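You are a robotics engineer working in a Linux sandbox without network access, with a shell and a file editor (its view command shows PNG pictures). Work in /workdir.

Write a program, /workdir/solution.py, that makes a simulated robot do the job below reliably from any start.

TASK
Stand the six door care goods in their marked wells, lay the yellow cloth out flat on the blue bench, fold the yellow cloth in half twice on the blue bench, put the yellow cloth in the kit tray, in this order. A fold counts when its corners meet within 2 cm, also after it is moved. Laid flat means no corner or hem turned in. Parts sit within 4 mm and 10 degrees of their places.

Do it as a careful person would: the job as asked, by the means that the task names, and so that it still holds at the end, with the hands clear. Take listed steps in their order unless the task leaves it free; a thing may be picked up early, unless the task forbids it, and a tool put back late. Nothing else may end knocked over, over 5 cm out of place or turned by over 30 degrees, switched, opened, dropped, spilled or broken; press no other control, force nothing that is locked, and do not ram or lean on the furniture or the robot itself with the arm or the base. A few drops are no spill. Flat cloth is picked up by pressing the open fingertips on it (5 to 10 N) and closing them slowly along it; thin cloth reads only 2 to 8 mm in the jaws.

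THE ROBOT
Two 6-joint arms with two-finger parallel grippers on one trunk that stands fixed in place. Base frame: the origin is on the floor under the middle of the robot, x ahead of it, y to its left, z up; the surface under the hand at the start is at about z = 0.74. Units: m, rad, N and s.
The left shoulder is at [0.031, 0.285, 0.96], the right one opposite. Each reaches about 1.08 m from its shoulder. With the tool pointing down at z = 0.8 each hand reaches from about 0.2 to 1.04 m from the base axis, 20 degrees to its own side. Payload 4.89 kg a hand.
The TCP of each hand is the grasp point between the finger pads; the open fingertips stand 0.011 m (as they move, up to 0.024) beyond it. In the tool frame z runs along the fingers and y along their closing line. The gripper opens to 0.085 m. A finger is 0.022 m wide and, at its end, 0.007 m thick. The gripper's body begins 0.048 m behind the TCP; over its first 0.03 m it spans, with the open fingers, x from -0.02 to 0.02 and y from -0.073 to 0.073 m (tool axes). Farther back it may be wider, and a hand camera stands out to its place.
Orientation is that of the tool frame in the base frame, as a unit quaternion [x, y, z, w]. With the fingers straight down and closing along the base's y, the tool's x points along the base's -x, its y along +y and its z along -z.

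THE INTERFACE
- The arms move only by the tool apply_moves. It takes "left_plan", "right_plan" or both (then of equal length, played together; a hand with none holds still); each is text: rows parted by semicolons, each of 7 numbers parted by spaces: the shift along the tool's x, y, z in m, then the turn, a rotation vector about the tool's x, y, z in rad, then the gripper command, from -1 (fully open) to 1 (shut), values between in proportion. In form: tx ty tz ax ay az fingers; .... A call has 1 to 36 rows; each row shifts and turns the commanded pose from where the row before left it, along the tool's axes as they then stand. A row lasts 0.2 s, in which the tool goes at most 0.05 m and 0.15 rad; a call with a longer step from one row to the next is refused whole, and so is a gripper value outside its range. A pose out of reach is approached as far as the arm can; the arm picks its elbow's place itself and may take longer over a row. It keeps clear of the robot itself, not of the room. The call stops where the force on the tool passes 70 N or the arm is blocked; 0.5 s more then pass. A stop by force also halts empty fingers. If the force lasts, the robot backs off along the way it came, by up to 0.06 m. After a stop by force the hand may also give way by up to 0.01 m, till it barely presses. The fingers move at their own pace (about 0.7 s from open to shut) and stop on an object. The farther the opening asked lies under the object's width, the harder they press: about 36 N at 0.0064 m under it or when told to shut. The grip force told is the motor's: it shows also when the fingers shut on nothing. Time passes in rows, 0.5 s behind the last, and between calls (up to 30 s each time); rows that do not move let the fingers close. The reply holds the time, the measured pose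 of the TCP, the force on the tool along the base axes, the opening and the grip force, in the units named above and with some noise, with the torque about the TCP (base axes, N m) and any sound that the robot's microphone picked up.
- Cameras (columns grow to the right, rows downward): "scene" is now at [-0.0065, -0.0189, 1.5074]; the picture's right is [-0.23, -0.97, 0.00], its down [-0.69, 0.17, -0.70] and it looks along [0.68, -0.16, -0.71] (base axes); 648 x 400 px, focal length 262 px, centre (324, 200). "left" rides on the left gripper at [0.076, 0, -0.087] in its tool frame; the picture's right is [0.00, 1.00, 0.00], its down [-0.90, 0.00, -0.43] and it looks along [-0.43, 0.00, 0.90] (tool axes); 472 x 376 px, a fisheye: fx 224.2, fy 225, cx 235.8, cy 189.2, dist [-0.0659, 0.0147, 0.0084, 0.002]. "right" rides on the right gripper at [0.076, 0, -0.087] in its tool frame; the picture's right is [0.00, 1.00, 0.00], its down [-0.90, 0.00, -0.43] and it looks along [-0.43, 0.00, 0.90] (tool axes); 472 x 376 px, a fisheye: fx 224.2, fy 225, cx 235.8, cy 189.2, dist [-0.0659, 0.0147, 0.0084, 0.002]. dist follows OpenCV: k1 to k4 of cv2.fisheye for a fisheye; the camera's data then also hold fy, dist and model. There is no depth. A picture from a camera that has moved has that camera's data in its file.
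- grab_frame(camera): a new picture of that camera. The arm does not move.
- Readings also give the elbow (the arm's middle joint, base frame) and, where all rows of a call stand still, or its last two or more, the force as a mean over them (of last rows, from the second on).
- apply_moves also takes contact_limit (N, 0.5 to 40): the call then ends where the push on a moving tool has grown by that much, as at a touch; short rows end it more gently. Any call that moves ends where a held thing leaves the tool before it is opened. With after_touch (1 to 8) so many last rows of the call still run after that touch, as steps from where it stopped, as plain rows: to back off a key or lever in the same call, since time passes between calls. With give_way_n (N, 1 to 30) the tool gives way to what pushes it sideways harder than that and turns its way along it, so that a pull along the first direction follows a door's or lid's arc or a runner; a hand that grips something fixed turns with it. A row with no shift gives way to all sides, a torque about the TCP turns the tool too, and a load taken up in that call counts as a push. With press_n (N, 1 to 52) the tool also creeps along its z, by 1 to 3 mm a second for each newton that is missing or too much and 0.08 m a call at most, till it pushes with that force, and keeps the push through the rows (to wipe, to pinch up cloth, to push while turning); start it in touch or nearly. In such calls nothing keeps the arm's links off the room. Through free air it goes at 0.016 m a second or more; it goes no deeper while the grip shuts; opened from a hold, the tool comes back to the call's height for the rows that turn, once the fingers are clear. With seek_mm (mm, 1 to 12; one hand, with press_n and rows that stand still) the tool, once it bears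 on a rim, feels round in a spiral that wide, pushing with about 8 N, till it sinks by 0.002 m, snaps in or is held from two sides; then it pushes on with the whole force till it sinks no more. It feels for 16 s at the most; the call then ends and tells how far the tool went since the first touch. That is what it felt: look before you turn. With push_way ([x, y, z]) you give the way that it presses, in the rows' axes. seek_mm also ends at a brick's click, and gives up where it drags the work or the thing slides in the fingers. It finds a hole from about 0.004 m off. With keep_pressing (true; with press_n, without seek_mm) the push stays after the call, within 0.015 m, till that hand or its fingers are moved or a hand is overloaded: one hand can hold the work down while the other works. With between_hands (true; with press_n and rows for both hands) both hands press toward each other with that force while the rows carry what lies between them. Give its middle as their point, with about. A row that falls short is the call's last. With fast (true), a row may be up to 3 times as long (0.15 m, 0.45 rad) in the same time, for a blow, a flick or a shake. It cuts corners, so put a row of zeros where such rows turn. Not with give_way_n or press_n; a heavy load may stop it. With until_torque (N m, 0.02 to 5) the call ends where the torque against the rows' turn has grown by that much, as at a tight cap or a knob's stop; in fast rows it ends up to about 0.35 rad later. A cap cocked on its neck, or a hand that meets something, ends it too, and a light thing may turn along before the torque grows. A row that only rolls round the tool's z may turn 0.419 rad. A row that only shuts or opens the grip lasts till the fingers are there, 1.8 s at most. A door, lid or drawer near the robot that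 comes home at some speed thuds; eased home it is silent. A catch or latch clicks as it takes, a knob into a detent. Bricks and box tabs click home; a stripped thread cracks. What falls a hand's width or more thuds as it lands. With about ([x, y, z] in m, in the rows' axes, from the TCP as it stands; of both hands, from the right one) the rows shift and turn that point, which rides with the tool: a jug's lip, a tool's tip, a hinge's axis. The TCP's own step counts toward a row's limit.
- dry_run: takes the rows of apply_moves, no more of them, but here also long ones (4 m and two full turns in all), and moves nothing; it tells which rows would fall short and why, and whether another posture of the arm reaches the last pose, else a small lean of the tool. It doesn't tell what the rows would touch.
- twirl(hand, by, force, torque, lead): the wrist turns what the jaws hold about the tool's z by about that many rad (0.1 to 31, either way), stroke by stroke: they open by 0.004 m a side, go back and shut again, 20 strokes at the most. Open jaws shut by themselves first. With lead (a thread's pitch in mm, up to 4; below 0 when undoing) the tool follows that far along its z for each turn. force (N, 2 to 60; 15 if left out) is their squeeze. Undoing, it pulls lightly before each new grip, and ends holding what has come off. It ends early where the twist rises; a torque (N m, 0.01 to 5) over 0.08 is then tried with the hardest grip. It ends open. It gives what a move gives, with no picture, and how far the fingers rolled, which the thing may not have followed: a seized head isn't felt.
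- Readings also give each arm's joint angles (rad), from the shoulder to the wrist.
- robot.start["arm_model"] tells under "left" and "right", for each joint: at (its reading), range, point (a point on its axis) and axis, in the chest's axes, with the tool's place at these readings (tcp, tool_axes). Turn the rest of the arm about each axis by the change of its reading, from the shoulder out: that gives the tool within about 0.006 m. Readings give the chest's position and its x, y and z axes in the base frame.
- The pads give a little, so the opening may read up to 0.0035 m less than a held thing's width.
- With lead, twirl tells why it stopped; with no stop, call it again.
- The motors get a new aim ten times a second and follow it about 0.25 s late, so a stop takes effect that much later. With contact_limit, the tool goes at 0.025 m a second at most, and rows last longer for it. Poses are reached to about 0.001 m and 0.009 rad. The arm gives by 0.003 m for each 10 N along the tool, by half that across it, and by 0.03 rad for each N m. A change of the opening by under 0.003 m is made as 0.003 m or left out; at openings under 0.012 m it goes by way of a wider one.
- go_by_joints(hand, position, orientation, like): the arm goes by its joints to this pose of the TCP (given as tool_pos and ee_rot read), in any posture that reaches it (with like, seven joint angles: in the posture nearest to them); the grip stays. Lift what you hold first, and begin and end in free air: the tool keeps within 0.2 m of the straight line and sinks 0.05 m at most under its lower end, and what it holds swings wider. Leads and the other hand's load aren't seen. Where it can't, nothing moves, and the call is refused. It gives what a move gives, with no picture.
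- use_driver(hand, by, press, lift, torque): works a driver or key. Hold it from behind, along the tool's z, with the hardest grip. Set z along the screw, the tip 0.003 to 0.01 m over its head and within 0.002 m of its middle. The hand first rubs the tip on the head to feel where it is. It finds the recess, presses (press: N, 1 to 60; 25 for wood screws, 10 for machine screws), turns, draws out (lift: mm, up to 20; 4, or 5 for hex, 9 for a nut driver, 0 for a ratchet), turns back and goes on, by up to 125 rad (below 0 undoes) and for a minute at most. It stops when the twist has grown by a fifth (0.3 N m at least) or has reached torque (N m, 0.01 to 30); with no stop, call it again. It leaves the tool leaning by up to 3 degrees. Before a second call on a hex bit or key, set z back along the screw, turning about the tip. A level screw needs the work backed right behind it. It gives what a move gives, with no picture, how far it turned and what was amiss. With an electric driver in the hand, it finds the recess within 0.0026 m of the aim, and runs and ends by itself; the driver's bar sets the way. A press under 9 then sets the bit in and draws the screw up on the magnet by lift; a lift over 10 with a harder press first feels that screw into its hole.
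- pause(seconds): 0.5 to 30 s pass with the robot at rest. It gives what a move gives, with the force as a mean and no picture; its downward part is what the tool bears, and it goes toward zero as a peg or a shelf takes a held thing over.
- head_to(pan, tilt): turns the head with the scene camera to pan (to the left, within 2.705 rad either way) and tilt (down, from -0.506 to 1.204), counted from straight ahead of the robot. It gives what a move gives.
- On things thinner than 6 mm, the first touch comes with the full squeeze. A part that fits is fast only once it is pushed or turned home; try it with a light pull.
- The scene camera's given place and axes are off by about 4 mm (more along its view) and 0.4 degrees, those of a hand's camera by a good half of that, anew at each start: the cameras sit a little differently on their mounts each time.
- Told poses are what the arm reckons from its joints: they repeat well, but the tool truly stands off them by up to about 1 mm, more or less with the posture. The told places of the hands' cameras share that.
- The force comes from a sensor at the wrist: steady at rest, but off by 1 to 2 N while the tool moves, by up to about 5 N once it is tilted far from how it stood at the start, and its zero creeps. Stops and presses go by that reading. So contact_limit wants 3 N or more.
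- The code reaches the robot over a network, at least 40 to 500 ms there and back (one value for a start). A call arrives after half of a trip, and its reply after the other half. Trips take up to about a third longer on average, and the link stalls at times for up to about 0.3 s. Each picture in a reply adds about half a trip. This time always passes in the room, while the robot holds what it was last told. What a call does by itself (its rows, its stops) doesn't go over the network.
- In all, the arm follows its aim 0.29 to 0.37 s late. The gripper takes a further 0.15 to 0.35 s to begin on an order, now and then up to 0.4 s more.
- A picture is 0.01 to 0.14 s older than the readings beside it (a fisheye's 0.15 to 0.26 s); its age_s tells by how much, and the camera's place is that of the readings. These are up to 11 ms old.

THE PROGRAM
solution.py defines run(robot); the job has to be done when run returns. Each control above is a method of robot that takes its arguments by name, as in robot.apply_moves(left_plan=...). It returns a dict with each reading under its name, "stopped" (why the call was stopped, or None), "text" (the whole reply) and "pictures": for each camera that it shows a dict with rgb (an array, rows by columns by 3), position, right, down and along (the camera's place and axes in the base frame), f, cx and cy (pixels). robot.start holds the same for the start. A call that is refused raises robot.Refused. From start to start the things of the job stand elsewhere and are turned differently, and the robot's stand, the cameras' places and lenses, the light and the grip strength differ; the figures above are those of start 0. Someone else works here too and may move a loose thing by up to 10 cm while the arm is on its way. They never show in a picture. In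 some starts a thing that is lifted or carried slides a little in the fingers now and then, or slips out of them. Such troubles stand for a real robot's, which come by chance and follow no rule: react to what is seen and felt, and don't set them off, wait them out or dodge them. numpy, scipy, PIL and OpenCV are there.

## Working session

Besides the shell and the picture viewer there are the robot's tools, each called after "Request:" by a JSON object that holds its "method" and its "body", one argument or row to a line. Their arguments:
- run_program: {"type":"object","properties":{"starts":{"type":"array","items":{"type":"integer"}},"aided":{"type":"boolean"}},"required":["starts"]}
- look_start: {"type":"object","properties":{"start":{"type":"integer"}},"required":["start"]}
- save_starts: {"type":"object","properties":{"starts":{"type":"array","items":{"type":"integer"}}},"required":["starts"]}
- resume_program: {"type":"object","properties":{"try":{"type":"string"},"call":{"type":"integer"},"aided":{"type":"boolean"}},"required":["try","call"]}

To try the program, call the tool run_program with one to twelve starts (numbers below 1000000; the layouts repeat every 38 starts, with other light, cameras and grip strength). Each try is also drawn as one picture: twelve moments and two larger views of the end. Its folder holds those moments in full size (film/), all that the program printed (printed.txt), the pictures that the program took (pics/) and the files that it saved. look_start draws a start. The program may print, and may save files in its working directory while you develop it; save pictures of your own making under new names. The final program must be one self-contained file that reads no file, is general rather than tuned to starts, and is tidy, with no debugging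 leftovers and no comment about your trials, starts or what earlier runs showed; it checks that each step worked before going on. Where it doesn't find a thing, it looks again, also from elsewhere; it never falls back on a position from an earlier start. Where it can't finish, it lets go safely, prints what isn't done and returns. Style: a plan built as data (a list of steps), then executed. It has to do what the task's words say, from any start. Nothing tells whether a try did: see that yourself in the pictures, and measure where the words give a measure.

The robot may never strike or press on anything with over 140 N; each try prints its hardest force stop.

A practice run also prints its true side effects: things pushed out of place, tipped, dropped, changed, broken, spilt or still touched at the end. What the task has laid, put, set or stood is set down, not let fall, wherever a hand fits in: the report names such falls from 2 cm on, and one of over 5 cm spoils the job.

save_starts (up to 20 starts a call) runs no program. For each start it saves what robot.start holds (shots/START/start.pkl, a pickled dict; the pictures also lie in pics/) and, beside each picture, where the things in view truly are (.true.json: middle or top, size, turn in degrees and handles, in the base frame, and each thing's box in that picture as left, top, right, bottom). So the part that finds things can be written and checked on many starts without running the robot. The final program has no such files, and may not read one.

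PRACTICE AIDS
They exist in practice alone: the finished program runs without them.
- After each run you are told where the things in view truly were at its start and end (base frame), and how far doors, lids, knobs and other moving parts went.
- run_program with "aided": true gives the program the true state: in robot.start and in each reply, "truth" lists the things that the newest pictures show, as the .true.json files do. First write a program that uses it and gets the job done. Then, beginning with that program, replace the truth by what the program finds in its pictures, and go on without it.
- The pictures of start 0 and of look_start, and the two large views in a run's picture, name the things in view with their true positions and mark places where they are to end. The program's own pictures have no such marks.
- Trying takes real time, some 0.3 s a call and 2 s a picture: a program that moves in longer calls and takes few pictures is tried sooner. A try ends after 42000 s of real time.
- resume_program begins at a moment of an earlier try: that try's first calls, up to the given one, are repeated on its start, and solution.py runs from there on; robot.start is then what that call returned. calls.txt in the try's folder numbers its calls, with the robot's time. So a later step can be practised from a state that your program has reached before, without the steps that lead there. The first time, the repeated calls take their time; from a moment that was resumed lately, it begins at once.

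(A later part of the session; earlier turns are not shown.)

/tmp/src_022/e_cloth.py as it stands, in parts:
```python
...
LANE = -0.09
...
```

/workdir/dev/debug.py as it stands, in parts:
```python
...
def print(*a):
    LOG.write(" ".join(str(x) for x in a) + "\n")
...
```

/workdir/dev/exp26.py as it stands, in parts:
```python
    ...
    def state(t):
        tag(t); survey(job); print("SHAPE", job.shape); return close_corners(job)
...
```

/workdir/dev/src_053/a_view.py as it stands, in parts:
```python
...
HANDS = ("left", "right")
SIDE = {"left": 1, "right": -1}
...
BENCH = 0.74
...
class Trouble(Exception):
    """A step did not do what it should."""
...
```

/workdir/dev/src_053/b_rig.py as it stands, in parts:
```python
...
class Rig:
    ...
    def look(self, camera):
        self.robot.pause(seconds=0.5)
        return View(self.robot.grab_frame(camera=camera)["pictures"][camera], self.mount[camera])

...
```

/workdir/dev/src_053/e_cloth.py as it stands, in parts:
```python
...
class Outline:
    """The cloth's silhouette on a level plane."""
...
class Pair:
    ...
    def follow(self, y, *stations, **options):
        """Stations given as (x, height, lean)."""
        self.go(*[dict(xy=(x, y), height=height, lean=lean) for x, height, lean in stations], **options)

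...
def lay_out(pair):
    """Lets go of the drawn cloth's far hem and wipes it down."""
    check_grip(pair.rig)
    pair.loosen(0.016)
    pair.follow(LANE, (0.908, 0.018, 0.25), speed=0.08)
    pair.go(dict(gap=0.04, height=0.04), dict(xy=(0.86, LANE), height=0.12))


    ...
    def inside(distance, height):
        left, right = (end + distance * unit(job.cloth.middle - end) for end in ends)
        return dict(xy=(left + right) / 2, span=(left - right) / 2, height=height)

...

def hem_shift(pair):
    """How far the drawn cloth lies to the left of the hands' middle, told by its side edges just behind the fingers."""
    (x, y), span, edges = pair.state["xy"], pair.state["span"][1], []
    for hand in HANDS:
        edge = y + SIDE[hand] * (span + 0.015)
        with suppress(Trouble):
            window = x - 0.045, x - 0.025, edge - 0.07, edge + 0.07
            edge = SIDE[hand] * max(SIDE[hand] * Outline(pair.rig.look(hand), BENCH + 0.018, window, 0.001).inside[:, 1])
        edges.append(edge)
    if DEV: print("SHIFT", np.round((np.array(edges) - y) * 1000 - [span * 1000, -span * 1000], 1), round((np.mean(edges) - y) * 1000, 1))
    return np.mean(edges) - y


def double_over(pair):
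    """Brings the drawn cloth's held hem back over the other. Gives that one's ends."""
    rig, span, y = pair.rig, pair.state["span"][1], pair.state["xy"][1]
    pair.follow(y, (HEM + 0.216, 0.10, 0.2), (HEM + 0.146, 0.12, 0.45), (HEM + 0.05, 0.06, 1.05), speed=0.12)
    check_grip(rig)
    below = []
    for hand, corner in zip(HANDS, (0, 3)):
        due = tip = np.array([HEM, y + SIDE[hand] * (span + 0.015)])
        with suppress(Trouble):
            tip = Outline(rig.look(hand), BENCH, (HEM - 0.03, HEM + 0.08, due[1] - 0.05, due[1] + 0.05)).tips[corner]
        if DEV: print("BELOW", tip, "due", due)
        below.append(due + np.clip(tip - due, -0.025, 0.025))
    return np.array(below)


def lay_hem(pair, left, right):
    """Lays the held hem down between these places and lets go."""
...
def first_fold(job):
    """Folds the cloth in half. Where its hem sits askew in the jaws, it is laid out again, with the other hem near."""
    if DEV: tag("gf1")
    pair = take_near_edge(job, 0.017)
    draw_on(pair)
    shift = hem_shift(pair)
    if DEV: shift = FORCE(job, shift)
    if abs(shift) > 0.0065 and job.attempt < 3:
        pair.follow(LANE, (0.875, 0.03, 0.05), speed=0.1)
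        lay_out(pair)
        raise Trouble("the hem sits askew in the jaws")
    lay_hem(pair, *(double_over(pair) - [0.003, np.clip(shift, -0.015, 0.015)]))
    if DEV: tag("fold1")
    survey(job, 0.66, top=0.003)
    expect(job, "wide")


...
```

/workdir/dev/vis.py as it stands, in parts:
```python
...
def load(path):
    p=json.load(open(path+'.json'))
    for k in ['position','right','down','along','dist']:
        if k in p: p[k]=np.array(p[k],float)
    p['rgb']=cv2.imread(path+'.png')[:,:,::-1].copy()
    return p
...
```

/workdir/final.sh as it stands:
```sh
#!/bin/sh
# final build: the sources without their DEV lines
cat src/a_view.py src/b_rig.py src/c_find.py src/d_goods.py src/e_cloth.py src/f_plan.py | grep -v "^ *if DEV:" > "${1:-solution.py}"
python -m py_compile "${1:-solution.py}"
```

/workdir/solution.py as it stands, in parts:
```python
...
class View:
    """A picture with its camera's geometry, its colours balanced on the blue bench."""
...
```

View /workdir/pics/m.png

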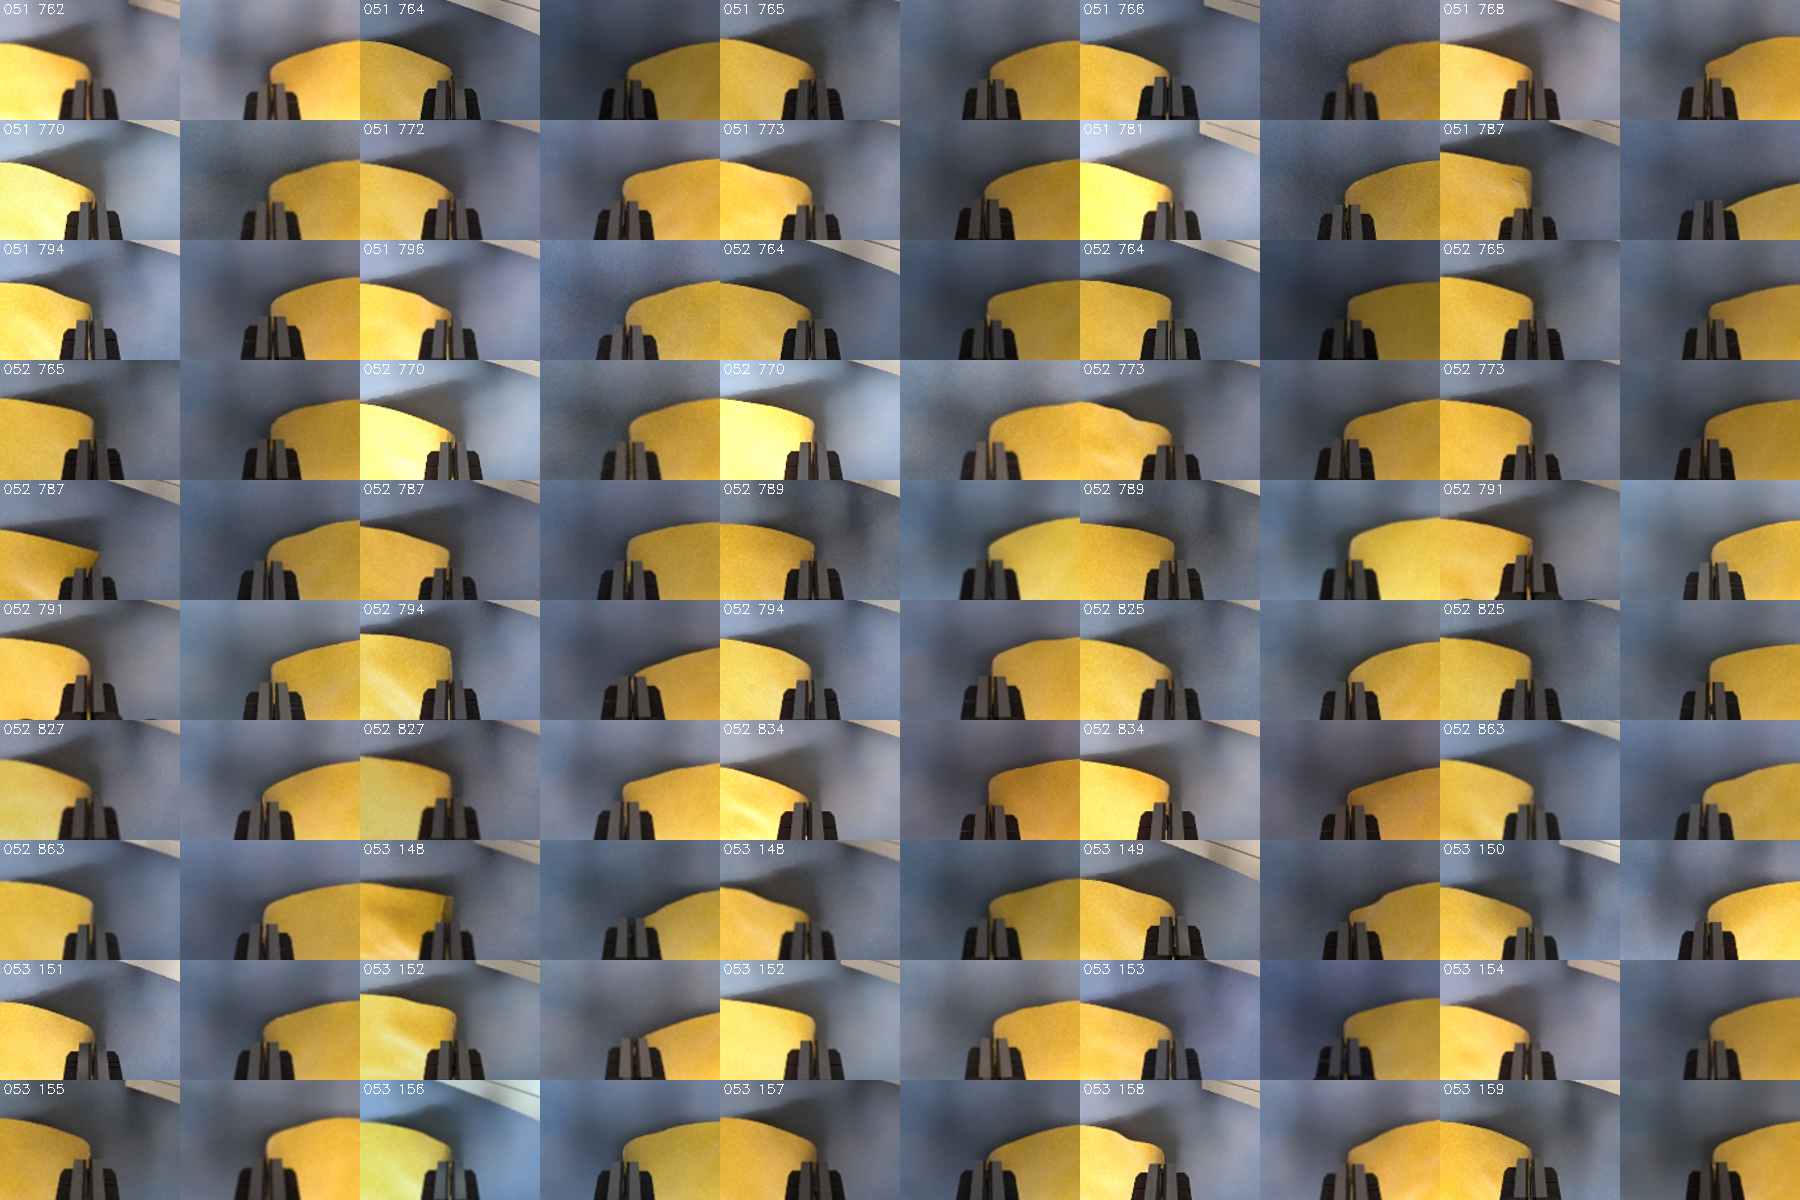

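```bash
cd /workdir && awk '$2>790 && $2<880' runs/053_start148/calls.txt | cut -c1-110 | tr '\n' '|'; echo; grep -n -B9 -A4 "passed its limit" runs/047_start8/log.txt | cut -c1-420 | head -40
```

```text
430 790.1 s apply_moves|431 792.3 s apply_moves|432 794.3 s apply_moves|433 797.6 s apply_moves|434 799.1 s apply_moves|435 800.9 s apply_moves|436 802.2 s apply_moves|437 804.4 s apply_moves|438 805.5 s pause|439 805.6 s grab_frame|440 807.4 s apply_moves|441 808.5 s pause|442 808.6 s grab_frame|443 810.6 s apply_moves|444 811.7 s pause|445 811.9 s grab_frame|446 814.7 s apply_moves|447 816.4 s apply_moves|448 817.8 s apply_moves|449 820.0 s apply_moves|450 822.5 s apply_moves|451 823.9 s apply_moves|452 826.2 s apply_moves|453 827.3 s pause|454 827.5 s grab_frame|455 829.5 s apply_moves|456 830.6 s pause|457 830.7 s grab_frame|458 833.6 s apply_moves|459 835.3 s apply_moves|460 836.7 s apply_moves|461 838.8 s apply_moves|462 842.0 s apply_moves|463 843.4 s apply_moves|464 845.7 s apply_moves|465 846.9 s pause|466 847.0 s grab_frame|467 849.0 s apply_moves|468 850.1 s pause|469 850.2 s grab_frame|470 853.0 s apply_moves|471 854.2 s apply_moves|472 855.7 s apply_moves|473 857.9 s apply_moves|474 865.9 s apply_moves|475 867.9 s apply_moves|476 869.7 s apply_moves|477 872.4 s apply_moves|478 873.9 s apply_moves|479 878.4 s apply_moves|
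91-ACT pull_apart
92-  t=146.9 l [0.6    0.1805 0.9601] e0.5 w=0.0490 g=0.0 F=[0.2, 0.0, -0.2] r [0.6664 0.0002 0.9809] e1.1 w=0.0850 g=0.0 F=[0.2, -0.3, 0.2]   (2s)
93-CLOTH g2 [[0.886, 0.035, 0.742], [0.633, 0.034, 0.751], [0.575, -0.044, 0.671], [0.645, 0.112, 0.741]] 0.768 0.41
94-OUTLINE area 0.374 len [0.1302 0.178  0.3721 0.201 ] blunt [0.0081 0.0003 0.038  0.0023] waves [0.0658 0.0242 0.0569 0.0927] corners [[0.639, 0.108], [0.763, 0.068], [0.933, 0.016], [0.574, -0.082]]
95-  t=151.7 l [0.6105 0.0148 0.8926] e0.7 w=0.0000 g=32.5 F=[0.6, 0.7, -0.3] r [ 0.6098 -0.057   0.8927] e0.3 w=0.0000 g=29.3 F=[-0.6, 0.3, -0.5]   (2s)
96-  t=153.7 l [0.61   0.0152 0.7925] e0.1 w=0.0000 g=31.9 F=[-0.4, 0.0, 0.4] r [ 0.6104 -0.0573  0.7921] e0.6 w=0.0000 g=29.5 F=[-0.1, 0.3, 0.5]   (2s)
97-  t=155.4 l [0.6101 0.0149 0.7691] e0.7 w=0.0000 g=32.4 F=[-0.2, 0.3, 1.3] r [ 0.6097 -0.0572  0.7691] e0.6 w=0.0000 g=29.4 F=[-0.7, 0.5, 0.1]   (5s)
98-  t=157.8 l [0.6102 0.015  0.7688] e0.3 w=0.0000 g=32.0 F=[-0.6, -0.3, 2.9] r [ 0.6096 -0.0574  0.7673] e1.8 w=0.0000 g=29.7 F=[-0.9, 0.4, 4.6] {'press_n': 4, 'push_way': [0.344, -0.001, 0.939]}  (12s)
99-CLOTH gpress [[0.886, 0.035, 0.742], [0.633, 0.033, 0.751], [0.569, -0.043, 0.674], [0.645, 0.112, 0.741]] 0.768 0.42
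100:  t=163.2 l [0.6406 0.0116 0.768 ] e23.5 w=0.0000 g=32.2 F=[-0.4, 0.5, 0.4] r [ 0.638  -0.1617  0.7674] e53.0 w=0.0000 g=29.6 F=[0.0, -0.1, 2.2] {'press_n': 4, 'push_way': [0.344, -0.001, 0.939]} {'stopped': 'stopped in row 13 (right hand): the force on the tool passed its limit at 73 N (the readings are from after the stop); the commanded pose is now the measured one'} (21s)
101:TROUBLE stopped in row 13 (right hand): the force on the tool passed its limit at 73 N (the readings are from after the stop); the commanded pose is now the measured one
102-  t=165.4 l [0.6405 0.0111 0.768 ] e0.5 w=0.0299 g=0.0 F=[-0.3, 0.6, 0.1] r [ 0.6379 -0.1599  0.7673] e1.8 w=0.0299 g=0.0 F=[0.3, -0.1, 2.7]   (10s)
103-  t=167.2 l [0.64   0.0309 0.8144] e0.9 w=0.0299 g=0.1 F=[-0.1, -0.5, -0.3] r [ 0.6379 -0.1798  0.8133] e0.5 w=0.0299 g=0.0 F=[-0.4, 0.8, -0.6]   (7s)
104-  t=169.3 l [0.64   0.031  0.8144] e0.1 w=0.0400 g=0.1 F=[0.1, -0.1, -0.5] r [ 0.6379 -0.1797  0.8133] e0.1 w=0.0400 g=0.1 F=[-0.5, 1.0, -0.5]   (2s)
105-  t=170.9 l [0.6398 0.031  0.8642] e0.3 w=0.0400 g=0.0 F=[-0.5, 0.0, -0.4] r [ 0.6377 -0.1796  0.863 ] e0.4 w=0.0400 g=0.1 F=[-0.7, 0.4, -0.3]   (1s)
```

```bash
cd /workdir && for d in runs/052_start*; do echo "${d##*start} $(grep SHIFT $d/log.txt | tr '\n' ' ')"; done
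python - <<'E'
p='/workdir/src/e_cloth.py'; s=open(p).read()
a=s.index('def hem_shift(pair):'); b=s.index('def double_over(pair):')
s=s[:a]+'''def hem_margins(pair):
    """How far the drawn cloth's side edges stand out beyond the left and the right hand, just behind the fingers."""
    (x, y), margins = pair.state["xy"], []
    for hand in HANDS:
        grip, margin = y + SIDE[hand] * pair.state["span"][1], 0.018
        with suppress(Trouble):
            strip = Outline(pair.rig.look(hand), BENCH + 0.018, (x - 0.045, x - 0.025, grip - 0.07, grip + 0.07), 0.001)
            margin = max(SIDE[hand] * (strip.inside[:, 1] - grip))
        margins.append(margin)
    if DEV: print("MARGINS", np.round(np.array(margins) * 1000, 1))
    return margins


'''+s[b:]
old=s[s.index('    shift = hem_shift(pair)'):s.index('    if DEV: tag("fold1")')]
new='''    left, right = hem_margins(pair)
    if min(left, right) < 0.0135 and job.attempt < 3:
        pair.follow(LANE, (0.875, 0.03, 0.05), speed=0.1)
        lay_out(pair)
        raise Trouble("the hem sits askew in the jaws")
    lay_hem(pair, *(double_over(pair) - [0.003, np.clip((left - right) / 2, -0.015, 0.015)]))
'''
s=s.replace(old,new); open(p,'w').write(s)
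E
diff dev/src_053/e_cloth.py src/e_cloth.py
```

```text
764 SHIFT [ 16. -21.] -2.5 SHIFT [ 20. -20.] 0.0 
765 SHIFT [ 23. -16.] 3.5 SHIFT [ 21. -19.] 1.0 
770 SHIFT [ 15. -21.] -3.0 SHIFT [ 19. -19.] 0.0 
773 SHIFT [ 15. -18.] -1.5 SHIFT [ 20. -19.] 0.5 
787 SHIFT [ 11. -18.] -3.5 SHIFT [ 15. -19.] -2.0 
789 SHIFT [ 18. -21.] -1.5 SHIFT [ 19. -20.] -0.5 
791 SHIFT [ 21. -19.] 1.0 SHIFT [ 22. -18.] 2.0 
794 SHIFT [26. -9.] 8.5 SHIFT [ 19. -19.] 0.0 
825 SHIFT [ 19. -20.] -0.5 SHIFT [ 22. -18.] 2.0 
827 SHIFT [ 20. -19.] 0.5 SHIFT [ 22. -17.] 2.5 
834 SHIFT [ 12. -22.] -5.0 SHIFT [ 20. -15.] 2.5 
863 SHIFT [ 18. -18.] 0.0 SHIFT [ 19. -19.] 0.0 
415,417c415,417
< def hem_shift(pair):
<     """How far the drawn cloth lies to the left of the hands' middle, told by its side edges just behind the fingers."""
<     (x, y), span, edges = pair.state["xy"], pair.state["span"][1], []
---
> def hem_margins(pair):
>     """How far the drawn cloth's side edges stand out beyond the left and the right hand, just behind the fingers."""
>     (x, y), margins = pair.state["xy"], []
419c419
<         edge = y + SIDE[hand] * (span + 0.015)
---
>         grip, margin = y + SIDE[hand] * pair.state["span"][1], 0.018
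421,425c421,425
<             window = x - 0.045, x - 0.025, edge - 0.07, edge + 0.07
<             edge = SIDE[hand] * max(SIDE[hand] * Outline(pair.rig.look(hand), BENCH + 0.018, window, 0.001).inside[:, 1])
<         edges.append(edge)
<     if DEV: print("SHIFT", np.round((np.array(edges) - y) * 1000 - [span * 1000, -span * 1000], 1), round((np.mean(edges) - y) * 1000, 1))
<     return np.mean(edges) - y
---
>             strip = Outline(pair.rig.look(hand), BENCH + 0.018, (x - 0.045, x - 0.025, grip - 0.07, grip + 0.07), 0.001)
>             margin = max(SIDE[hand] * (strip.inside[:, 1] - grip))
>         margins.append(margin)
>     if DEV: print("MARGINS", np.round(np.array(margins) * 1000, 1))
>     return margins
458,460c458,459
<     shift = hem_shift(pair)
<     if DEV: shift = FORCE(job, shift)
<     if abs(shift) > 0.0065 and job.attempt < 3:
---
>     left, right = hem_margins(pair)
>     if min(left, right) < 0.0135 and job.attempt < 3:
464c463
<     lay_hem(pair, *(double_over(pair) - [0.003, np.clip(shift, -0.015, 0.015)]))
---
>     lay_hem(pair, *(double_over(pair) - [0.003, np.clip((left - right) / 2, -0.015, 0.015)]))
```

```bash
cd /workdir && export OMP_NUM_THREADS=1 && ./final.sh && cat > /tmp/chk.py <<'E'
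import sys,json,numpy as np,cv2,types
sys.path.insert(0,'/workdir'); import solution as S
def V(f):
    p=json.load(open(f+'.json')); p['rgb']=cv2.imread(f+'.png')[...,::-1]; return p
def tcp(p):
    down,along=(np.array(p[k]) for k in('down','along'))
    tx=-.9*down-.43*along; tz=-.43*down+.9*along
    return np.array(p['position'])-.076*tx/np.linalg.norm(tx)+.087*tz/np.linalg.norm(tz)
P={'left':V('/workdir/runs/053_start148/pics/427_left'),'right':V('/workdir/runs/053_start148/pics/429_right')}
l,r=tcp(P['left']),tcp(P['right'])
pair=types.SimpleNamespace(state=dict(xy=((l+r)/2)[:2],span=((l-r)/2)[:2]),rig=types.SimpleNamespace(look=lambda h:S.View(P[h])))
print(S.hem_margins(pair))
E
python /tmp/chk.py; grep -n "DEV\|KNOWN\|tag(\|PEEK\|FORCE\|hem_shift" solution.py; awk 'length>135' solution.py; cp -r src dev/src_054
```

```text
[np.float64(0.01800000000000007), np.float64(0.008999999999999952)]
```

Request:
{"method": "run_program", "body": {
  "starts": [160,161,162,163,164,165,166,167,168,169,170,171]
}}

```text
start 160: the program ran to its end; ended at 1136 s after 630 calls; force stops 0; side effects: none; picture: runs/054_start160/film.png
truly, at the start (base frame, m): white wax stick middle [0.834, 0.462, 0.767], turned 29.0 degrees; beige wax stick middle [0.702, 0.337, 0.767], turned -79.0 degrees; red wax stick middle [0.672, 0.289, 0.767], turned 105.0 degrees; brown wax stick middle [0.823, 0.19, 0.767], turned 12.0 degrees; door oil bottle middle [0.8, 0.385, 0.78], turned -54.0 degrees; green wax tin middle [0.725, 0.161, 0.757], turned -67.0 degrees; yellow cloth middle [0.853, -0.085, 0.758], its own corners [[0.762, -0.021, 0.748], [0.752, -0.105, 0.745], [0.945, -0.111, 0.741], [0.87, -0.01, 0.745]], 30% lying open; blue bench top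 [0.84, -0.08, 0.74], turned -90.0 degrees; kit tray top [0.762, -0.33, 0.746], turned -90.0 degrees; kit tray middle [0.795, -0.33, 0.755], turned -90.0 degrees; care kit leaflet middle [0.985, 0.295, 0.873], turned -92.0 degrees
truly, at the end (base frame, m): white wax stick middle [0.904, -0.235, 0.773], turned 25.0 degrees; beige wax stick middle [0.904, -0.266, 0.773], turned -81.0 degrees; red wax stick middle [0.903, -0.297, 0.773], turned 104.0 degrees; brown wax stick middle [0.903, -0.328, 0.773], turned 12.0 degrees; door oil bottle middle [0.903, -0.365, 0.786], turned -53.0 degrees; green wax tin middle [0.902, -0.413, 0.763], turned -65.0 degrees; yellow cloth middle [0.758, -0.328, 0.749], its own corners [[0.688, -0.401, 0.747], [0.687, -0.395, 0.747], [0.69, -0.401, 0.749], [0.691, -0.398, 0.75]], 26% lying open; blue bench top [0.84, -0.08, 0.74], turned -90.0 degrees; kit tray top [0.763, -0.327, 0.746], turned -90.0 degrees; kit tray middle [0.796, -0.328, 0.755], turned -90.0 degrees; care kit leaflet middle [0.985, 0.295, 0.873], turned -92.0 degrees
stand good 1 of 6 in its well: the green wax tin is not in the jaws
fold the cloth in half: stopped in row 10 (left hand): the held thing left the tool; the commanded pose is now the measured one
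fold the cloth in half: a hand fell short of its aim
lay the cloth out flat: the cloth does not lie flat yet
lay the cloth out flat: a hand has missed the cloth or a layer of it

start 161: the program ran to its end; ended at 892 s after 476 calls; force stops 0; side effects: none; picture: runs/054_start161/film.png
truly, at the start (base frame, m): white wax stick middle [0.795, 0.071, 0.767], turned -113.0 degrees; beige wax stick middle [0.855, 0.363, 0.767], turned -17.0 degrees; red wax stick middle [0.63, 0.454, 0.767], turned -72.0 degrees; brown wax stick middle [0.673, 0.136, 0.767], turned -60.0 degrees; door oil bottle middle [0.832, 0.285, 0.78], turned 96.0 degrees; green wax tin middle [0.785, 0.392, 0.757], turned 31.0 degrees; yellow cloth middle [0.886, -0.052, 0.755], its own corners [[0.821, -0.018, 0.741], [0.792, -0.089, 0.749], [0.977, -0.053, 0.741], [0.882, 0.028, 0.741]], 27% lying open; blue bench top [0.84, -0.08, 0.74], turned -90.0 degrees; kit tray top [0.762, -0.33, 0.746], turned -90.0 degrees; care kit leaflet middle [0.987, 0.3, 0.873], turned -90.0 degrees; kit tray middle [0.795, -0.33, 0.755], turned -90.0 degrees
truly, at the end (base frame, m): white wax stick middle [0.903, -0.24, 0.773], turned -116.0 degrees; beige wax stick middle [0.902, -0.271, 0.773], turned -18.0 degrees; red wax stick middle [0.902, -0.302, 0.773], turned -78.0 degrees; brown wax stick middle [0.902, -0.333, 0.773], turned -60.0 degrees; door oil bottle middle [0.901, -0.369, 0.786], turned 98.0 degrees; green wax tin middle [0.899, -0.417, 0.763], turned 28.0 degrees; yellow cloth middle [0.756, -0.333, 0.749], its own corners [[0.685, -0.404, 0.748], [0.685, -0.402, 0.748], [0.684, -0.403, 0.747], [0.688, -0.404, 0.75]], 26% lying open; blue bench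 top [0.84, -0.08, 0.74], turned -90.0 degrees; kit tray top [0.762, -0.332, 0.746], turned -90.0 degrees; kit tray middle [0.795, -0.332, 0.755], turned -90.0 degrees; care kit leaflet middle [0.987, 0.3, 0.873], turned -90.0 degrees
fold the cloth in half: the hem sits askew in the jaws

start 162: the program ran to its end; ended at 793 s after 450 calls; force stops 0; side effects: none; picture: runs/054_start162/film.png
truly, at the start (base frame, m): white wax stick middle [0.806, 0.315, 0.767], turned 145.0 degrees; beige wax stick middle [0.769, 0.24, 0.767], turned -91.0 degrees; red wax stick middle [0.794, 0.16, 0.767], turned -28.0 degrees; brown wax stick middle [0.762, 0.352, 0.767], turned 165.0 degrees; door oil bottle middle [0.703, 0.177, 0.78], turned -31.0 degrees; green wax tin middle [0.731, 0.41, 0.757], turned 13.0 degrees; yellow cloth middle [0.808, -0.048, 0.755], its own corners [[0.723, 0.003, 0.741], [0.705, -0.078, 0.751], [0.885, -0.07, 0.741], [0.923, 0.024, 0.741]], 31% lying open; blue bench top [0.84, -0.08, 0.74], turned -90.0 degrees; kit tray top [0.762, -0.33, 0.746], turned -90.0 degrees; kit tray middle [0.795, -0.33, 0.755], turned -90.0 degrees; care kit leaflet middle [0.987, 0.3, 0.873], turned -90.0 degrees
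truly, at the end (base frame, m): white wax stick middle [0.901, -0.237, 0.773], turned 149.0 degrees; beige wax stick middle [0.901, -0.268, 0.773], turned -92.0 degrees; red wax stick middle [0.901, -0.299, 0.773], turned -33.0 degrees; brown wax stick middle [0.901, -0.33, 0.773], turned 169.0 degrees; door oil bottle middle [0.901, -0.366, 0.786], turned -29.0 degrees; green wax tin middle [0.898, -0.414, 0.763], turned 8.0 degrees; yellow cloth middle [0.757, -0.331, 0.749], its own corners [[0.686, -0.401, 0.749], [0.687, -0.402, 0.747], [0.686, -0.401, 0.747], [0.685, -0.4, 0.748]], 27% lying open; blue bench top [0.84, -0.08, 0.74], turned -90.0 degrees; kit tray top [0.761, -0.329, 0.746], turned -90.0 degrees; kit tray middle [0.794, -0.329, 0.755], turned -90.0 degrees; care kit leaflet middle [0.987, 0.3, 0.873], turned -90.0 degrees

start 163: the program ran to its end; ended at 776 s after 440 calls; force stops 0; side effects: none; picture: runs/054_start163/film.png
truly, at the start (base frame, m): white wax stick middle [0.66, 0.121, 0.767], turned -135.0 degrees; beige wax stick middle [0.697, 0.197, 0.767], turned -128.0 degrees; red wax stick middle [0.792, 0.43, 0.767], turned 72.0 degrees; brown wax stick middle [0.838, 0.355, 0.767], turned -16.0 degrees; door oil bottle middle [0.659, 0.425, 0.78], turned -109.0 degrees; green wax tin middle [0.783, 0.369, 0.757], turned -44.0 degrees; yellow cloth middle [0.788, -0.048, 0.756], its own corners [[0.709, -0.005, 0.741], [0.685, -0.076, 0.748], [0.878, -0.073, 0.741], [0.882, 0.028, 0.741]], 31% lying open; blue bench top [0.84, -0.08, 0.74], turned -90.0 degrees; kit tray top [0.762, -0.33, 0.746], turned -90.0 degrees; kit tray middle [0.795, -0.33, 0.755], turned -90.0 degrees; care kit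 leaflet middle [0.987, 0.3, 0.873], turned -90.0 degrees
truly, at the end (base frame, m): white wax stick middle [0.902, -0.235, 0.773], turned -136.0 degrees; beige wax stick middle [0.902, -0.266, 0.773], turned -126.0 degrees; red wax stick middle [0.902, -0.297, 0.773], turned 78.0 degrees; brown wax stick middle [0.901, -0.328, 0.773], turned -17.0 degrees; door oil bottle middle [0.901, -0.365, 0.786], turned -106.0 degrees; green wax tin middle [0.899, -0.413, 0.763], turned -46.0 degrees; yellow cloth middle [0.758, -0.328, 0.749], its own corners [[0.69, -0.4, 0.75], [0.69, -0.399, 0.747], [0.689, -0.399, 0.748], [0.687, -0.4, 0.748]], 26% lying open; blue bench top [0.84, -0.08, 0.74], turned -90.0 degrees; kit tray top [0.761, -0.328, 0.746], turned -90.0 degrees; kit tray middle [0.794, -0.328, 0.755], turned -90.0 degrees; care kit leaflet middle [0.987, 0.3, 0.873], turned -90.0 degrees

start 164: the program ran to its end; ended at 1015 s after 480 calls; force stops 0; side effects: none; picture: runs/054_start164/film.png
truly, at the start (base frame, m): white wax stick middle [0.758, 0.427, 0.767], turned -10.0 degrees; beige wax stick middle [0.708, 0.171, 0.767], turned 99.0 degrees; red wax stick middle [0.846, 0.144, 0.767], turned -57.0 degrees; brown wax stick middle [0.829, 0.437, 0.767], turned -154.0 degrees; door oil bottle middle [0.848, 0.195, 0.78], turned -13.0 degrees; green wax tin middle [0.711, 0.279, 0.757], turned -48.0 degrees; yellow cloth middle [0.838, -0.074, 0.755], its own corners [[0.781, -0.032, 0.741], [0.746, -0.087, 0.75], [0.926, -0.108, 0.741], [0.862, 0.012, 0.741]], 27% lying open; blue bench top [0.84, -0.08, 0.74], turned -90.0 degrees; kit tray top [0.762, -0.33, 0.746], turned -90.0 degrees; kit tray middle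 [0.795, -0.33, 0.755], turned -90.0 degrees
truly, at the end (base frame, m): white wax stick middle [0.901, -0.237, 0.773], turned -5.0 degrees; beige wax stick middle [0.901, -0.268, 0.773], turned 92.0 degrees; red wax stick middle [0.901, -0.299, 0.773], turned -57.0 degrees; brown wax stick middle [0.901, -0.33, 0.773], turned -154.0 degrees; door oil bottle middle [0.901, -0.367, 0.786], turned -14.0 degrees; green wax tin middle [0.899, -0.414, 0.763], turned -47.0 degrees; yellow cloth middle [0.758, -0.33, 0.749], its own corners [[0.689, -0.405, 0.749], [0.69, -0.397, 0.748], [0.689, -0.401, 0.747], [0.691, -0.403, 0.75]], 26% lying open; blue bench top [0.84, -0.08, 0.74], turned -90.0 degrees; kit tray top [0.761, -0.33, 0.746], turned -90.0 degrees; kit tray middle [0.794, -0.33, 0.755], turned -90.0 degrees; care kit leaflet middle [0.987, 0.3, 0.873], turned -90.0 degrees
fold the cloth in half: the hem sits askew in the jaws

start 165: the program ran to its end; ended at 1005 s after 497 calls; force stops 0; side effects: none; picture: runs/054_start165/film.png
truly, at the start (base frame, m): white wax stick middle [0.761, 0.402, 0.767], turned 139.0 degrees; beige wax stick middle [0.81, 0.428, 0.767], turned 87.0 degrees; red wax stick middle [0.682, 0.432, 0.767], turned 37.0 degrees; brown wax stick middle [0.777, 0.187, 0.767], turned -73.0 degrees; door oil bottle middle [0.68, 0.171, 0.78], turned -125.0 degrees; green wax tin middle [0.81, 0.283, 0.757], turned -81.0 degrees; yellow cloth middle [0.832, -0.074, 0.758], its own corners [[0.752, -0.033, 0.741], [0.743, -0.12, 0.75], [0.918, -0.076, 0.741], [0.824, -0.001, 0.741]], 26% lying open; blue bench top [0.84, -0.08, 0.74], turned -90.0 degrees; kit tray top [0.762, -0.33, 0.746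], turned -90.0 degrees; kit tray middle [0.795, -0.33, 0.755], turned -90.0 degrees; care kit leaflet middle [0.988, 0.305, 0.873], turned -89.0 degrees
truly, at the end (base frame, m): white wax stick middle [0.9, -0.235, 0.773], turned 138.0 degrees; beige wax stick middle [0.901, -0.266, 0.773], turned 86.0 degrees; red wax stick middle [0.901, -0.298, 0.773], turned 37.0 degrees; brown wax stick middle [0.9, -0.329, 0.773], turned -73.0 degrees; door oil bottle middle [0.899, -0.365, 0.786], turned -125.0 degrees; green wax tin middle [0.9, -0.411, 0.763], turned -81.0 degrees; yellow cloth middle [0.755, -0.33, 0.749], its own corners [[0.684, -0.402, 0.748], [0.686, -0.397, 0.748], [0.685, -0.401, 0.747], [0.688, -0.403, 0.749]], 27% lying open; blue bench top [0.84, -0.08, 0.74], turned -90.0 degrees; kit tray top [0.761, -0.329, 0.746], turned -90.0 degrees; kit tray middle [0.794, -0.329, 0.755], turned -90.0 degrees; care kit leaflet middle [0.988, 0.305, 0.873], turned -89.0 degrees
fold the cloth in half: the hem sits askew in the jaws

start 166: the program ran to its end; ended at 790 s after 447 calls; force stops 0; side effects: none; picture: runs/054_start166/film.png
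truly, at the start (base frame, m): white wax stick middle [0.734, 0.342, 0.767], turned 137.0 degrees; beige wax stick middle [0.632, 0.123, 0.767], turned -149.0 degrees; red wax stick middle [0.858, 0.394, 0.767], turned -150.0 degrees; brown wax stick middle [0.67, 0.282, 0.767], turned 32.0 degrees; door oil bottle middle [0.739, 0.265, 0.78], turned 9.0 degrees; green wax tin middle [0.74, 0.439, 0.757], turned 16.0 degrees; yellow cloth middle [0.779, -0.078, 0.758], its own corners [[0.709, -0.018, 0.741], [0.684, -0.1, 0.754], [0.861, -0.094, 0.741], [0.807, 0.011, 0.741]], 25% lying open; kit tray top [0.762, -0.33, 0.746], turned -90.0 degrees; kit tray middle [0.795, -0.33, 0.755], turned -90.0 degrees
truly, at the end (base frame, m): white wax stick middle [0.903, -0.239, 0.773], turned 132.0 degrees; beige wax stick middle [0.903, -0.269, 0.773], turned -150.0 degrees; red wax stick middle [0.903, -0.3, 0.773], turned -150.0 degrees; brown wax stick middle [0.902, -0.332, 0.773], turned 27.0 degrees; door oil bottle middle [0.902, -0.368, 0.786], turned 7.0 degrees; green wax tin middle [0.9, -0.416, 0.763], turned 15.0 degrees; yellow cloth middle [0.759, -0.333, 0.749], its own corners [[0.69, -0.407, 0.749], [0.691, -0.404, 0.747], [0.69, -0.405, 0.747], [0.689, -0.406, 0.749]], 25% lying open; blue bench top [0.84, -0.08, 0.74], turned -90.0 degrees; kit tray top [0.763, -0.331, 0.746], turned -90.0 degrees; kit tray middle [0.796, -0.331, 0.755], turned -90.0 degrees; care kit leaflet middle [0.987, 0.3, 0.873], turned -90.0 degrees
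stand good 4 of 6 in its well: the white wax stick has left the jaws

start 167: the program ran to its end; ended at 977 s after 511 calls; force stops 0; side effects: none; picture: runs/054_start167/film.png
truly, at the start (base frame, m): white wax stick middle [0.781, 0.293, 0.767], turned -174.0 degrees; beige wax stick middle [0.783, 0.201, 0.767], turned 16.0 degrees; red wax stick middle [0.837, 0.459, 0.767], turned -28.0 degrees; brown wax stick middle [0.858, 0.242, 0.767], turned -33.0 degrees; door oil bottle middle [0.768, 0.09, 0.78], turned -169.0 degrees; green wax tin middle [0.731, 0.393, 0.757], turned 10.0 degrees; yellow cloth middle [0.825, -0.052, 0.756], its own corners [[0.743, -0.012, 0.741], [0.721, -0.066, 0.751], [0.909, -0.067, 0.741], [0.894, 0.038, 0.741]], 30% lying open; kit tray top [0.762, -0.33, 0.746], turned -90.0 degrees; kit tray middle [0.795, -0.33, 0.755], turned -90.0 degrees
truly, at the end (base frame, m): white wax stick middle [0.904, -0.237, 0.773], turned -170.0 degrees; beige wax stick middle [0.904, -0.268, 0.773], turned 18.0 degrees; red wax stick middle [0.904, -0.299, 0.773], turned -23.0 degrees; brown wax stick middle [0.904, -0.33, 0.773], turned -26.0 degrees; door oil bottle middle [0.904, -0.367, 0.786], turned -177.0 degrees; green wax tin middle [0.902, -0.415, 0.763], turned 8.0 degrees; yellow cloth middle [0.76, -0.33, 0.749], its own corners [[0.688, -0.4, 0.749], [0.692, -0.402, 0.747], [0.69, -0.402, 0.748], [0.689, -0.4, 0.748]], 26% lying open; blue bench top [0.84, -0.08, 0.74], turned -90.0 degrees; kit tray top [0.764, -0.33, 0.746], turned -90.0 degrees; kit tray middle [0.797, -0.33, 0.755], turned -90.0 degrees; care kit leaflet middle [0.987, 0.3, 0.873], turned -90.0 degrees
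stand good 1 of 6 in its well: stopped in row 3 (right hand): the held thing left the tool; the commanded pose is now the measured one
stand good 6 of 6 in its well: stopped in row 11 (left hand): the held thing left the tool; the commanded pose is now the measured one
stand good 6 of 6 in its well: stopped in row 10 (right hand): the held thing left the tool; the commanded pose is now the measured one

start 168: the program ran to its end; ended at 822 s after 466 calls; force stops 0; side effects: none; picture: runs/054_start168/film.png
truly, at the start (base frame, m): white wax stick middle [0.664, 0.343, 0.767], turned -47.0 degrees; beige wax stick middle [0.708, 0.249, 0.767], turned 68.0 degrees; red wax stick middle [0.838, 0.191, 0.767], turned 94.0 degrees; brown wax stick middle [0.778, 0.343, 0.767], turned 52.0 degrees; door oil bottle middle [0.775, 0.113, 0.78], turned 47.0 degrees; green wax tin middle [0.796, 0.287, 0.757], turned -140.0 degrees; yellow cloth middle [0.788, -0.059, 0.757], its own corners [[0.7, -0.024, 0.741], [0.696, -0.1, 0.749], [0.872, -0.07, 0.741], [0.806, 0.038, 0.741]], 28% lying open; blue bench top [0.84, -0.08, 0.74], turned -90.0 degrees; kit tray top [0.762, -0.33, 0.746], turned -90.0 degrees; kit tray middle [0.795, -0.33, 0.755], turned -90.0 degrees
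truly, at the end (base frame, m): white wax stick middle [0.9, -0.237, 0.773], turned -40.0 degrees; beige wax stick middle [0.9, -0.268, 0.773], turned 69.0 degrees; red wax stick middle [0.9, -0.299, 0.773], turned 95.0 degrees; brown wax stick middle [0.9, -0.33, 0.773], turned 49.0 degrees; door oil bottle middle [0.901, -0.367, 0.786], turned 47.0 degrees; green wax tin middle [0.898, -0.414, 0.763], turned -137.0 degrees; yellow cloth middle [0.755, -0.331, 0.749], its own corners [[0.685, -0.399, 0.749], [0.684, -0.399, 0.747], [0.681, -0.399, 0.748], [0.685, -0.401, 0.748]], 27% lying open; blue bench top [0.84, -0.08, 0.74], turned -90.0 degrees; kit tray top [0.76, -0.33, 0.746], turned -90.0 degrees; kit tray middle [0.793, -0.33, 0.755], turned -90.0 degrees; care kit leaflet middle [0.984, 0.305, 0.873], turned -91.0 degrees

start 169: the program ran to its end; ended at 866 s after 458 calls; force stops 0; side effects: none; picture: runs/054_start169/film.png
truly, at the start (base frame, m): white wax stick middle [0.793, 0.205, 0.767], turned -37.0 degrees; beige wax stick middle [0.633, 0.384, 0.767], turned 72.0 degrees; red wax stick middle [0.748, 0.189, 0.767], turned -144.0 degrees; brown wax stick middle [0.734, 0.359, 0.767], turned -66.0 degrees; door oil bottle middle [0.785, 0.278, 0.78], turned 112.0 degrees; green wax tin middle [0.7, 0.053, 0.757], turned 55.0 degrees; yellow cloth middle [0.87, -0.065, 0.758], its own corners [[0.805, 0.006, 0.741], [0.768, -0.054, 0.75], [0.955, -0.117, 0.741], [0.955, 0.01, 0.741]], 28% lying open; blue bench top [0.84, -0.08, 0.74], turned -90.0 degrees; kit tray top [0.762, -0.33, 0.746], turned -90.0 degrees; kit tray middle [0.795, -0.33, 0.755], turned -90.0 degrees; care kit leaflet middle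 [0.98, 0.292, 0.873], turned -90.0 degrees
truly, at the end (base frame, m): white wax stick middle [0.905, -0.238, 0.773], turned -38.0 degrees; beige wax stick middle [0.905, -0.269, 0.773], turned 71.0 degrees; red wax stick middle [0.904, -0.3, 0.773], turned -140.0 degrees; brown wax stick middle [0.904, -0.331, 0.773], turned -61.0 degrees; door oil bottle middle [0.904, -0.368, 0.786], turned 111.0 degrees; green wax tin middle [0.902, -0.415, 0.763], turned 60.0 degrees; yellow cloth middle [0.759, -0.33, 0.749], its own corners [[0.69, -0.404, 0.749], [0.688, -0.399, 0.747], [0.687, -0.4, 0.748], [0.69, -0.401, 0.748]], 26% lying open; blue bench top [0.84, -0.08, 0.74], turned -90.0 degrees; kit tray top [0.764, -0.33, 0.746], turned -91.0 degrees; kit tray middle [0.797, -0.33, 0.755], turned -91.0 degrees; care kit leaflet middle [0.98, 0.292, 0.873], turned -90.0 degrees
stand good 2 of 6 in its well: stopped in row 10 (right hand): the held thing left the tool; the commanded pose is now the measured one

start 170: the program ran to its end; ended at 1407 s after 684 calls; force stops 4, the hardest at 93 N; side effects: none; picture: runs/054_start170/film.png
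truly, at the start (base frame, m): white wax stick middle [0.704, 0.334, 0.767], turned -31.0 degrees; beige wax stick middle [0.745, 0.456, 0.767], turned 87.0 degrees; red wax stick middle [0.684, 0.542, 0.767], turned 178.0 degrees; brown wax stick middle [0.825, 0.472, 0.767], turned -79.0 degrees; door oil bottle middle [0.724, 0.177, 0.78], turned 125.0 degrees; green wax tin middle [0.668, 0.418, 0.757], turned 25.0 degrees; yellow cloth middle [0.794, 0.05, 0.758], its own corners [[0.728, 0.094, 0.741], [0.699, 0.028, 0.746], [0.874, 0.035, 0.744], [0.797, 0.111, 0.758]], 29% lying open; blue bench top [0.84, 0.02, 0.74], turned -90.0 degrees; kit tray top [0.762, -0.23, 0.746], turned -90.0 degrees; care kit leaflet middle [0.989, 0.392, 0.873], turned -89.0 degrees; kit tray middle [0.795, -0.23, 0.755], turned -90.0 degrees
truly, at the end (base frame, m): white wax stick middle [0.897, -0.333, 0.773], turned -33.0 degrees; beige wax stick middle [0.897, -0.364, 0.773], turned 86.0 degrees; red wax stick middle [0.898, -0.395, 0.773], turned -175.0 degrees; brown wax stick middle [0.898, -0.426, 0.773], turned -84.0 degrees; door oil bottle middle [0.898, -0.463, 0.786], turned 135.0 degrees; green wax tin middle [0.899, -0.51, 0.763], turned 30.0 degrees; yellow cloth middle [0.735, -0.079, 0.745], its own corners [[0.599, -0.142, 0.741], [0.864, -0.116, 0.745], [0.861, -0.12, 0.741], [0.617, -0.165, 0.741]], 43% lying open; blue bench top [0.84, 0.02, 0.74], turned -90.0 degrees; kit tray top [0.76, -0.429, 0.746], turned -89.0 degrees
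put the cloth in the tray: a hand has missed the cloth or a layer of it
lay the cloth out flat: stopped in row 7 (right hand): the force on the tool passed its limit at 83 N (the readings are from after the stop); the commanded pose is now the measured one
lay the cloth out flat: stopped in row 6 (left hand): the force on the tool passed its limit at 93 N (the readings are from after the stop); the commanded pose is now the measured one
lay the cloth out flat: the cloth does not lie flat yet
lay the cloth out flat: the cloth does not lie flat yet
lay the cloth out flat: the cloth does not lie flat yet
lay the cloth out flat: stopped in row 9 (right hand): the force on the tool passed its limit at 70 N (the readings are from after the stop); the commanded pose is now the measured one
lay the cloth out flat: stopped in row 8 (left hand): the force on the tool passed its limit at 77 N (the readings are from after the stop); the commanded pose is now the measured one
Not done: lay the cloth out flat; fold the cloth in half; turn the cloth lengthwise; fold the cloth in half again; slide the tray back; put the cloth in the tray

start 171: the program ran to its end; ended at 922 s after 498 calls; force stops 0; side effects: none; picture: runs/054_start171/film.png
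truly, at the start (base frame, m): white wax stick middle [0.801, 0.109, 0.767], turned -131.0 degrees; beige wax stick middle [0.652, 0.368, 0.767], turned -116.0 degrees; red wax stick middle [0.827, 0.36, 0.767], turned -169.0 degrees; brown wax stick middle [0.703, 0.346, 0.767], turned -142.0 degrees; door oil bottle middle [0.78, 0.43, 0.78], turned 64.0 degrees; green wax tin middle [0.729, 0.213, 0.757], turned -49.0 degrees; yellow cloth middle [0.859, -0.047, 0.756], its own corners [[0.769, -0.003, 0.741], [0.77, -0.076, 0.77], [0.958, -0.081, 0.741], [0.861, 0.039, 0.749]], 29% lying open; blue bench top [0.84, -0.08, 0.74], turned -90.0 degrees; kit tray top [0.762, -0.33, 0.746], turned -90.0 degrees; kit tray middle [0.795, -0.33, 0.755], turned -90.0 degrees; care kit leaflet middle [0.954, 0.293, 0.873], turned -91.0 degrees
truly, at the end (base frame, m): white wax stick middle [0.903, -0.238, 0.773], turned -119.0 degrees; beige wax stick middle [0.903, -0.269, 0.773], turned -117.0 degrees; red wax stick middle [0.903, -0.3, 0.773], turned -169.0 degrees; brown wax stick middle [0.903, -0.331, 0.773], turned -138.0 degrees; door oil bottle middle [0.902, -0.368, 0.786], turned 85.0 degrees; green wax tin middle [0.9, -0.415, 0.763], turned -46.0 degrees; yellow cloth middle [0.76, -0.331, 0.749], its own corners [[0.692, -0.406, 0.749], [0.69, -0.4, 0.75], [0.692, -0.405, 0.747], [0.694, -0.405, 0.75]], 26% lying open; blue bench top [0.84, -0.08, 0.74], turned -90.0 degrees; kit tray top [0.763, -0.33, 0.746], turned -90.0 degrees; kit tray middle [0.796, -0.33, 0.755], turned -90.0 degrees; care kit leaflet middle [0.954, 0.293, 0.873], turned -91.0 degrees
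stand good 4 of 6 in its well: stopped in row 18 (right hand): the held thing left the tool; the commanded pose is now the measured one
stand good 6 of 6 in its well: stopped in row 25 (right hand): the held thing left the tool; the commanded pose is now the measured one
stand good 6 of 6 in its well: stopped in row 3 (right hand): the held thing left the tool; the commanded pose is now the measured one
```

```bash
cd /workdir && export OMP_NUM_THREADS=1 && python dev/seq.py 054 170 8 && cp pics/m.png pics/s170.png
```

```text
(no output)
```

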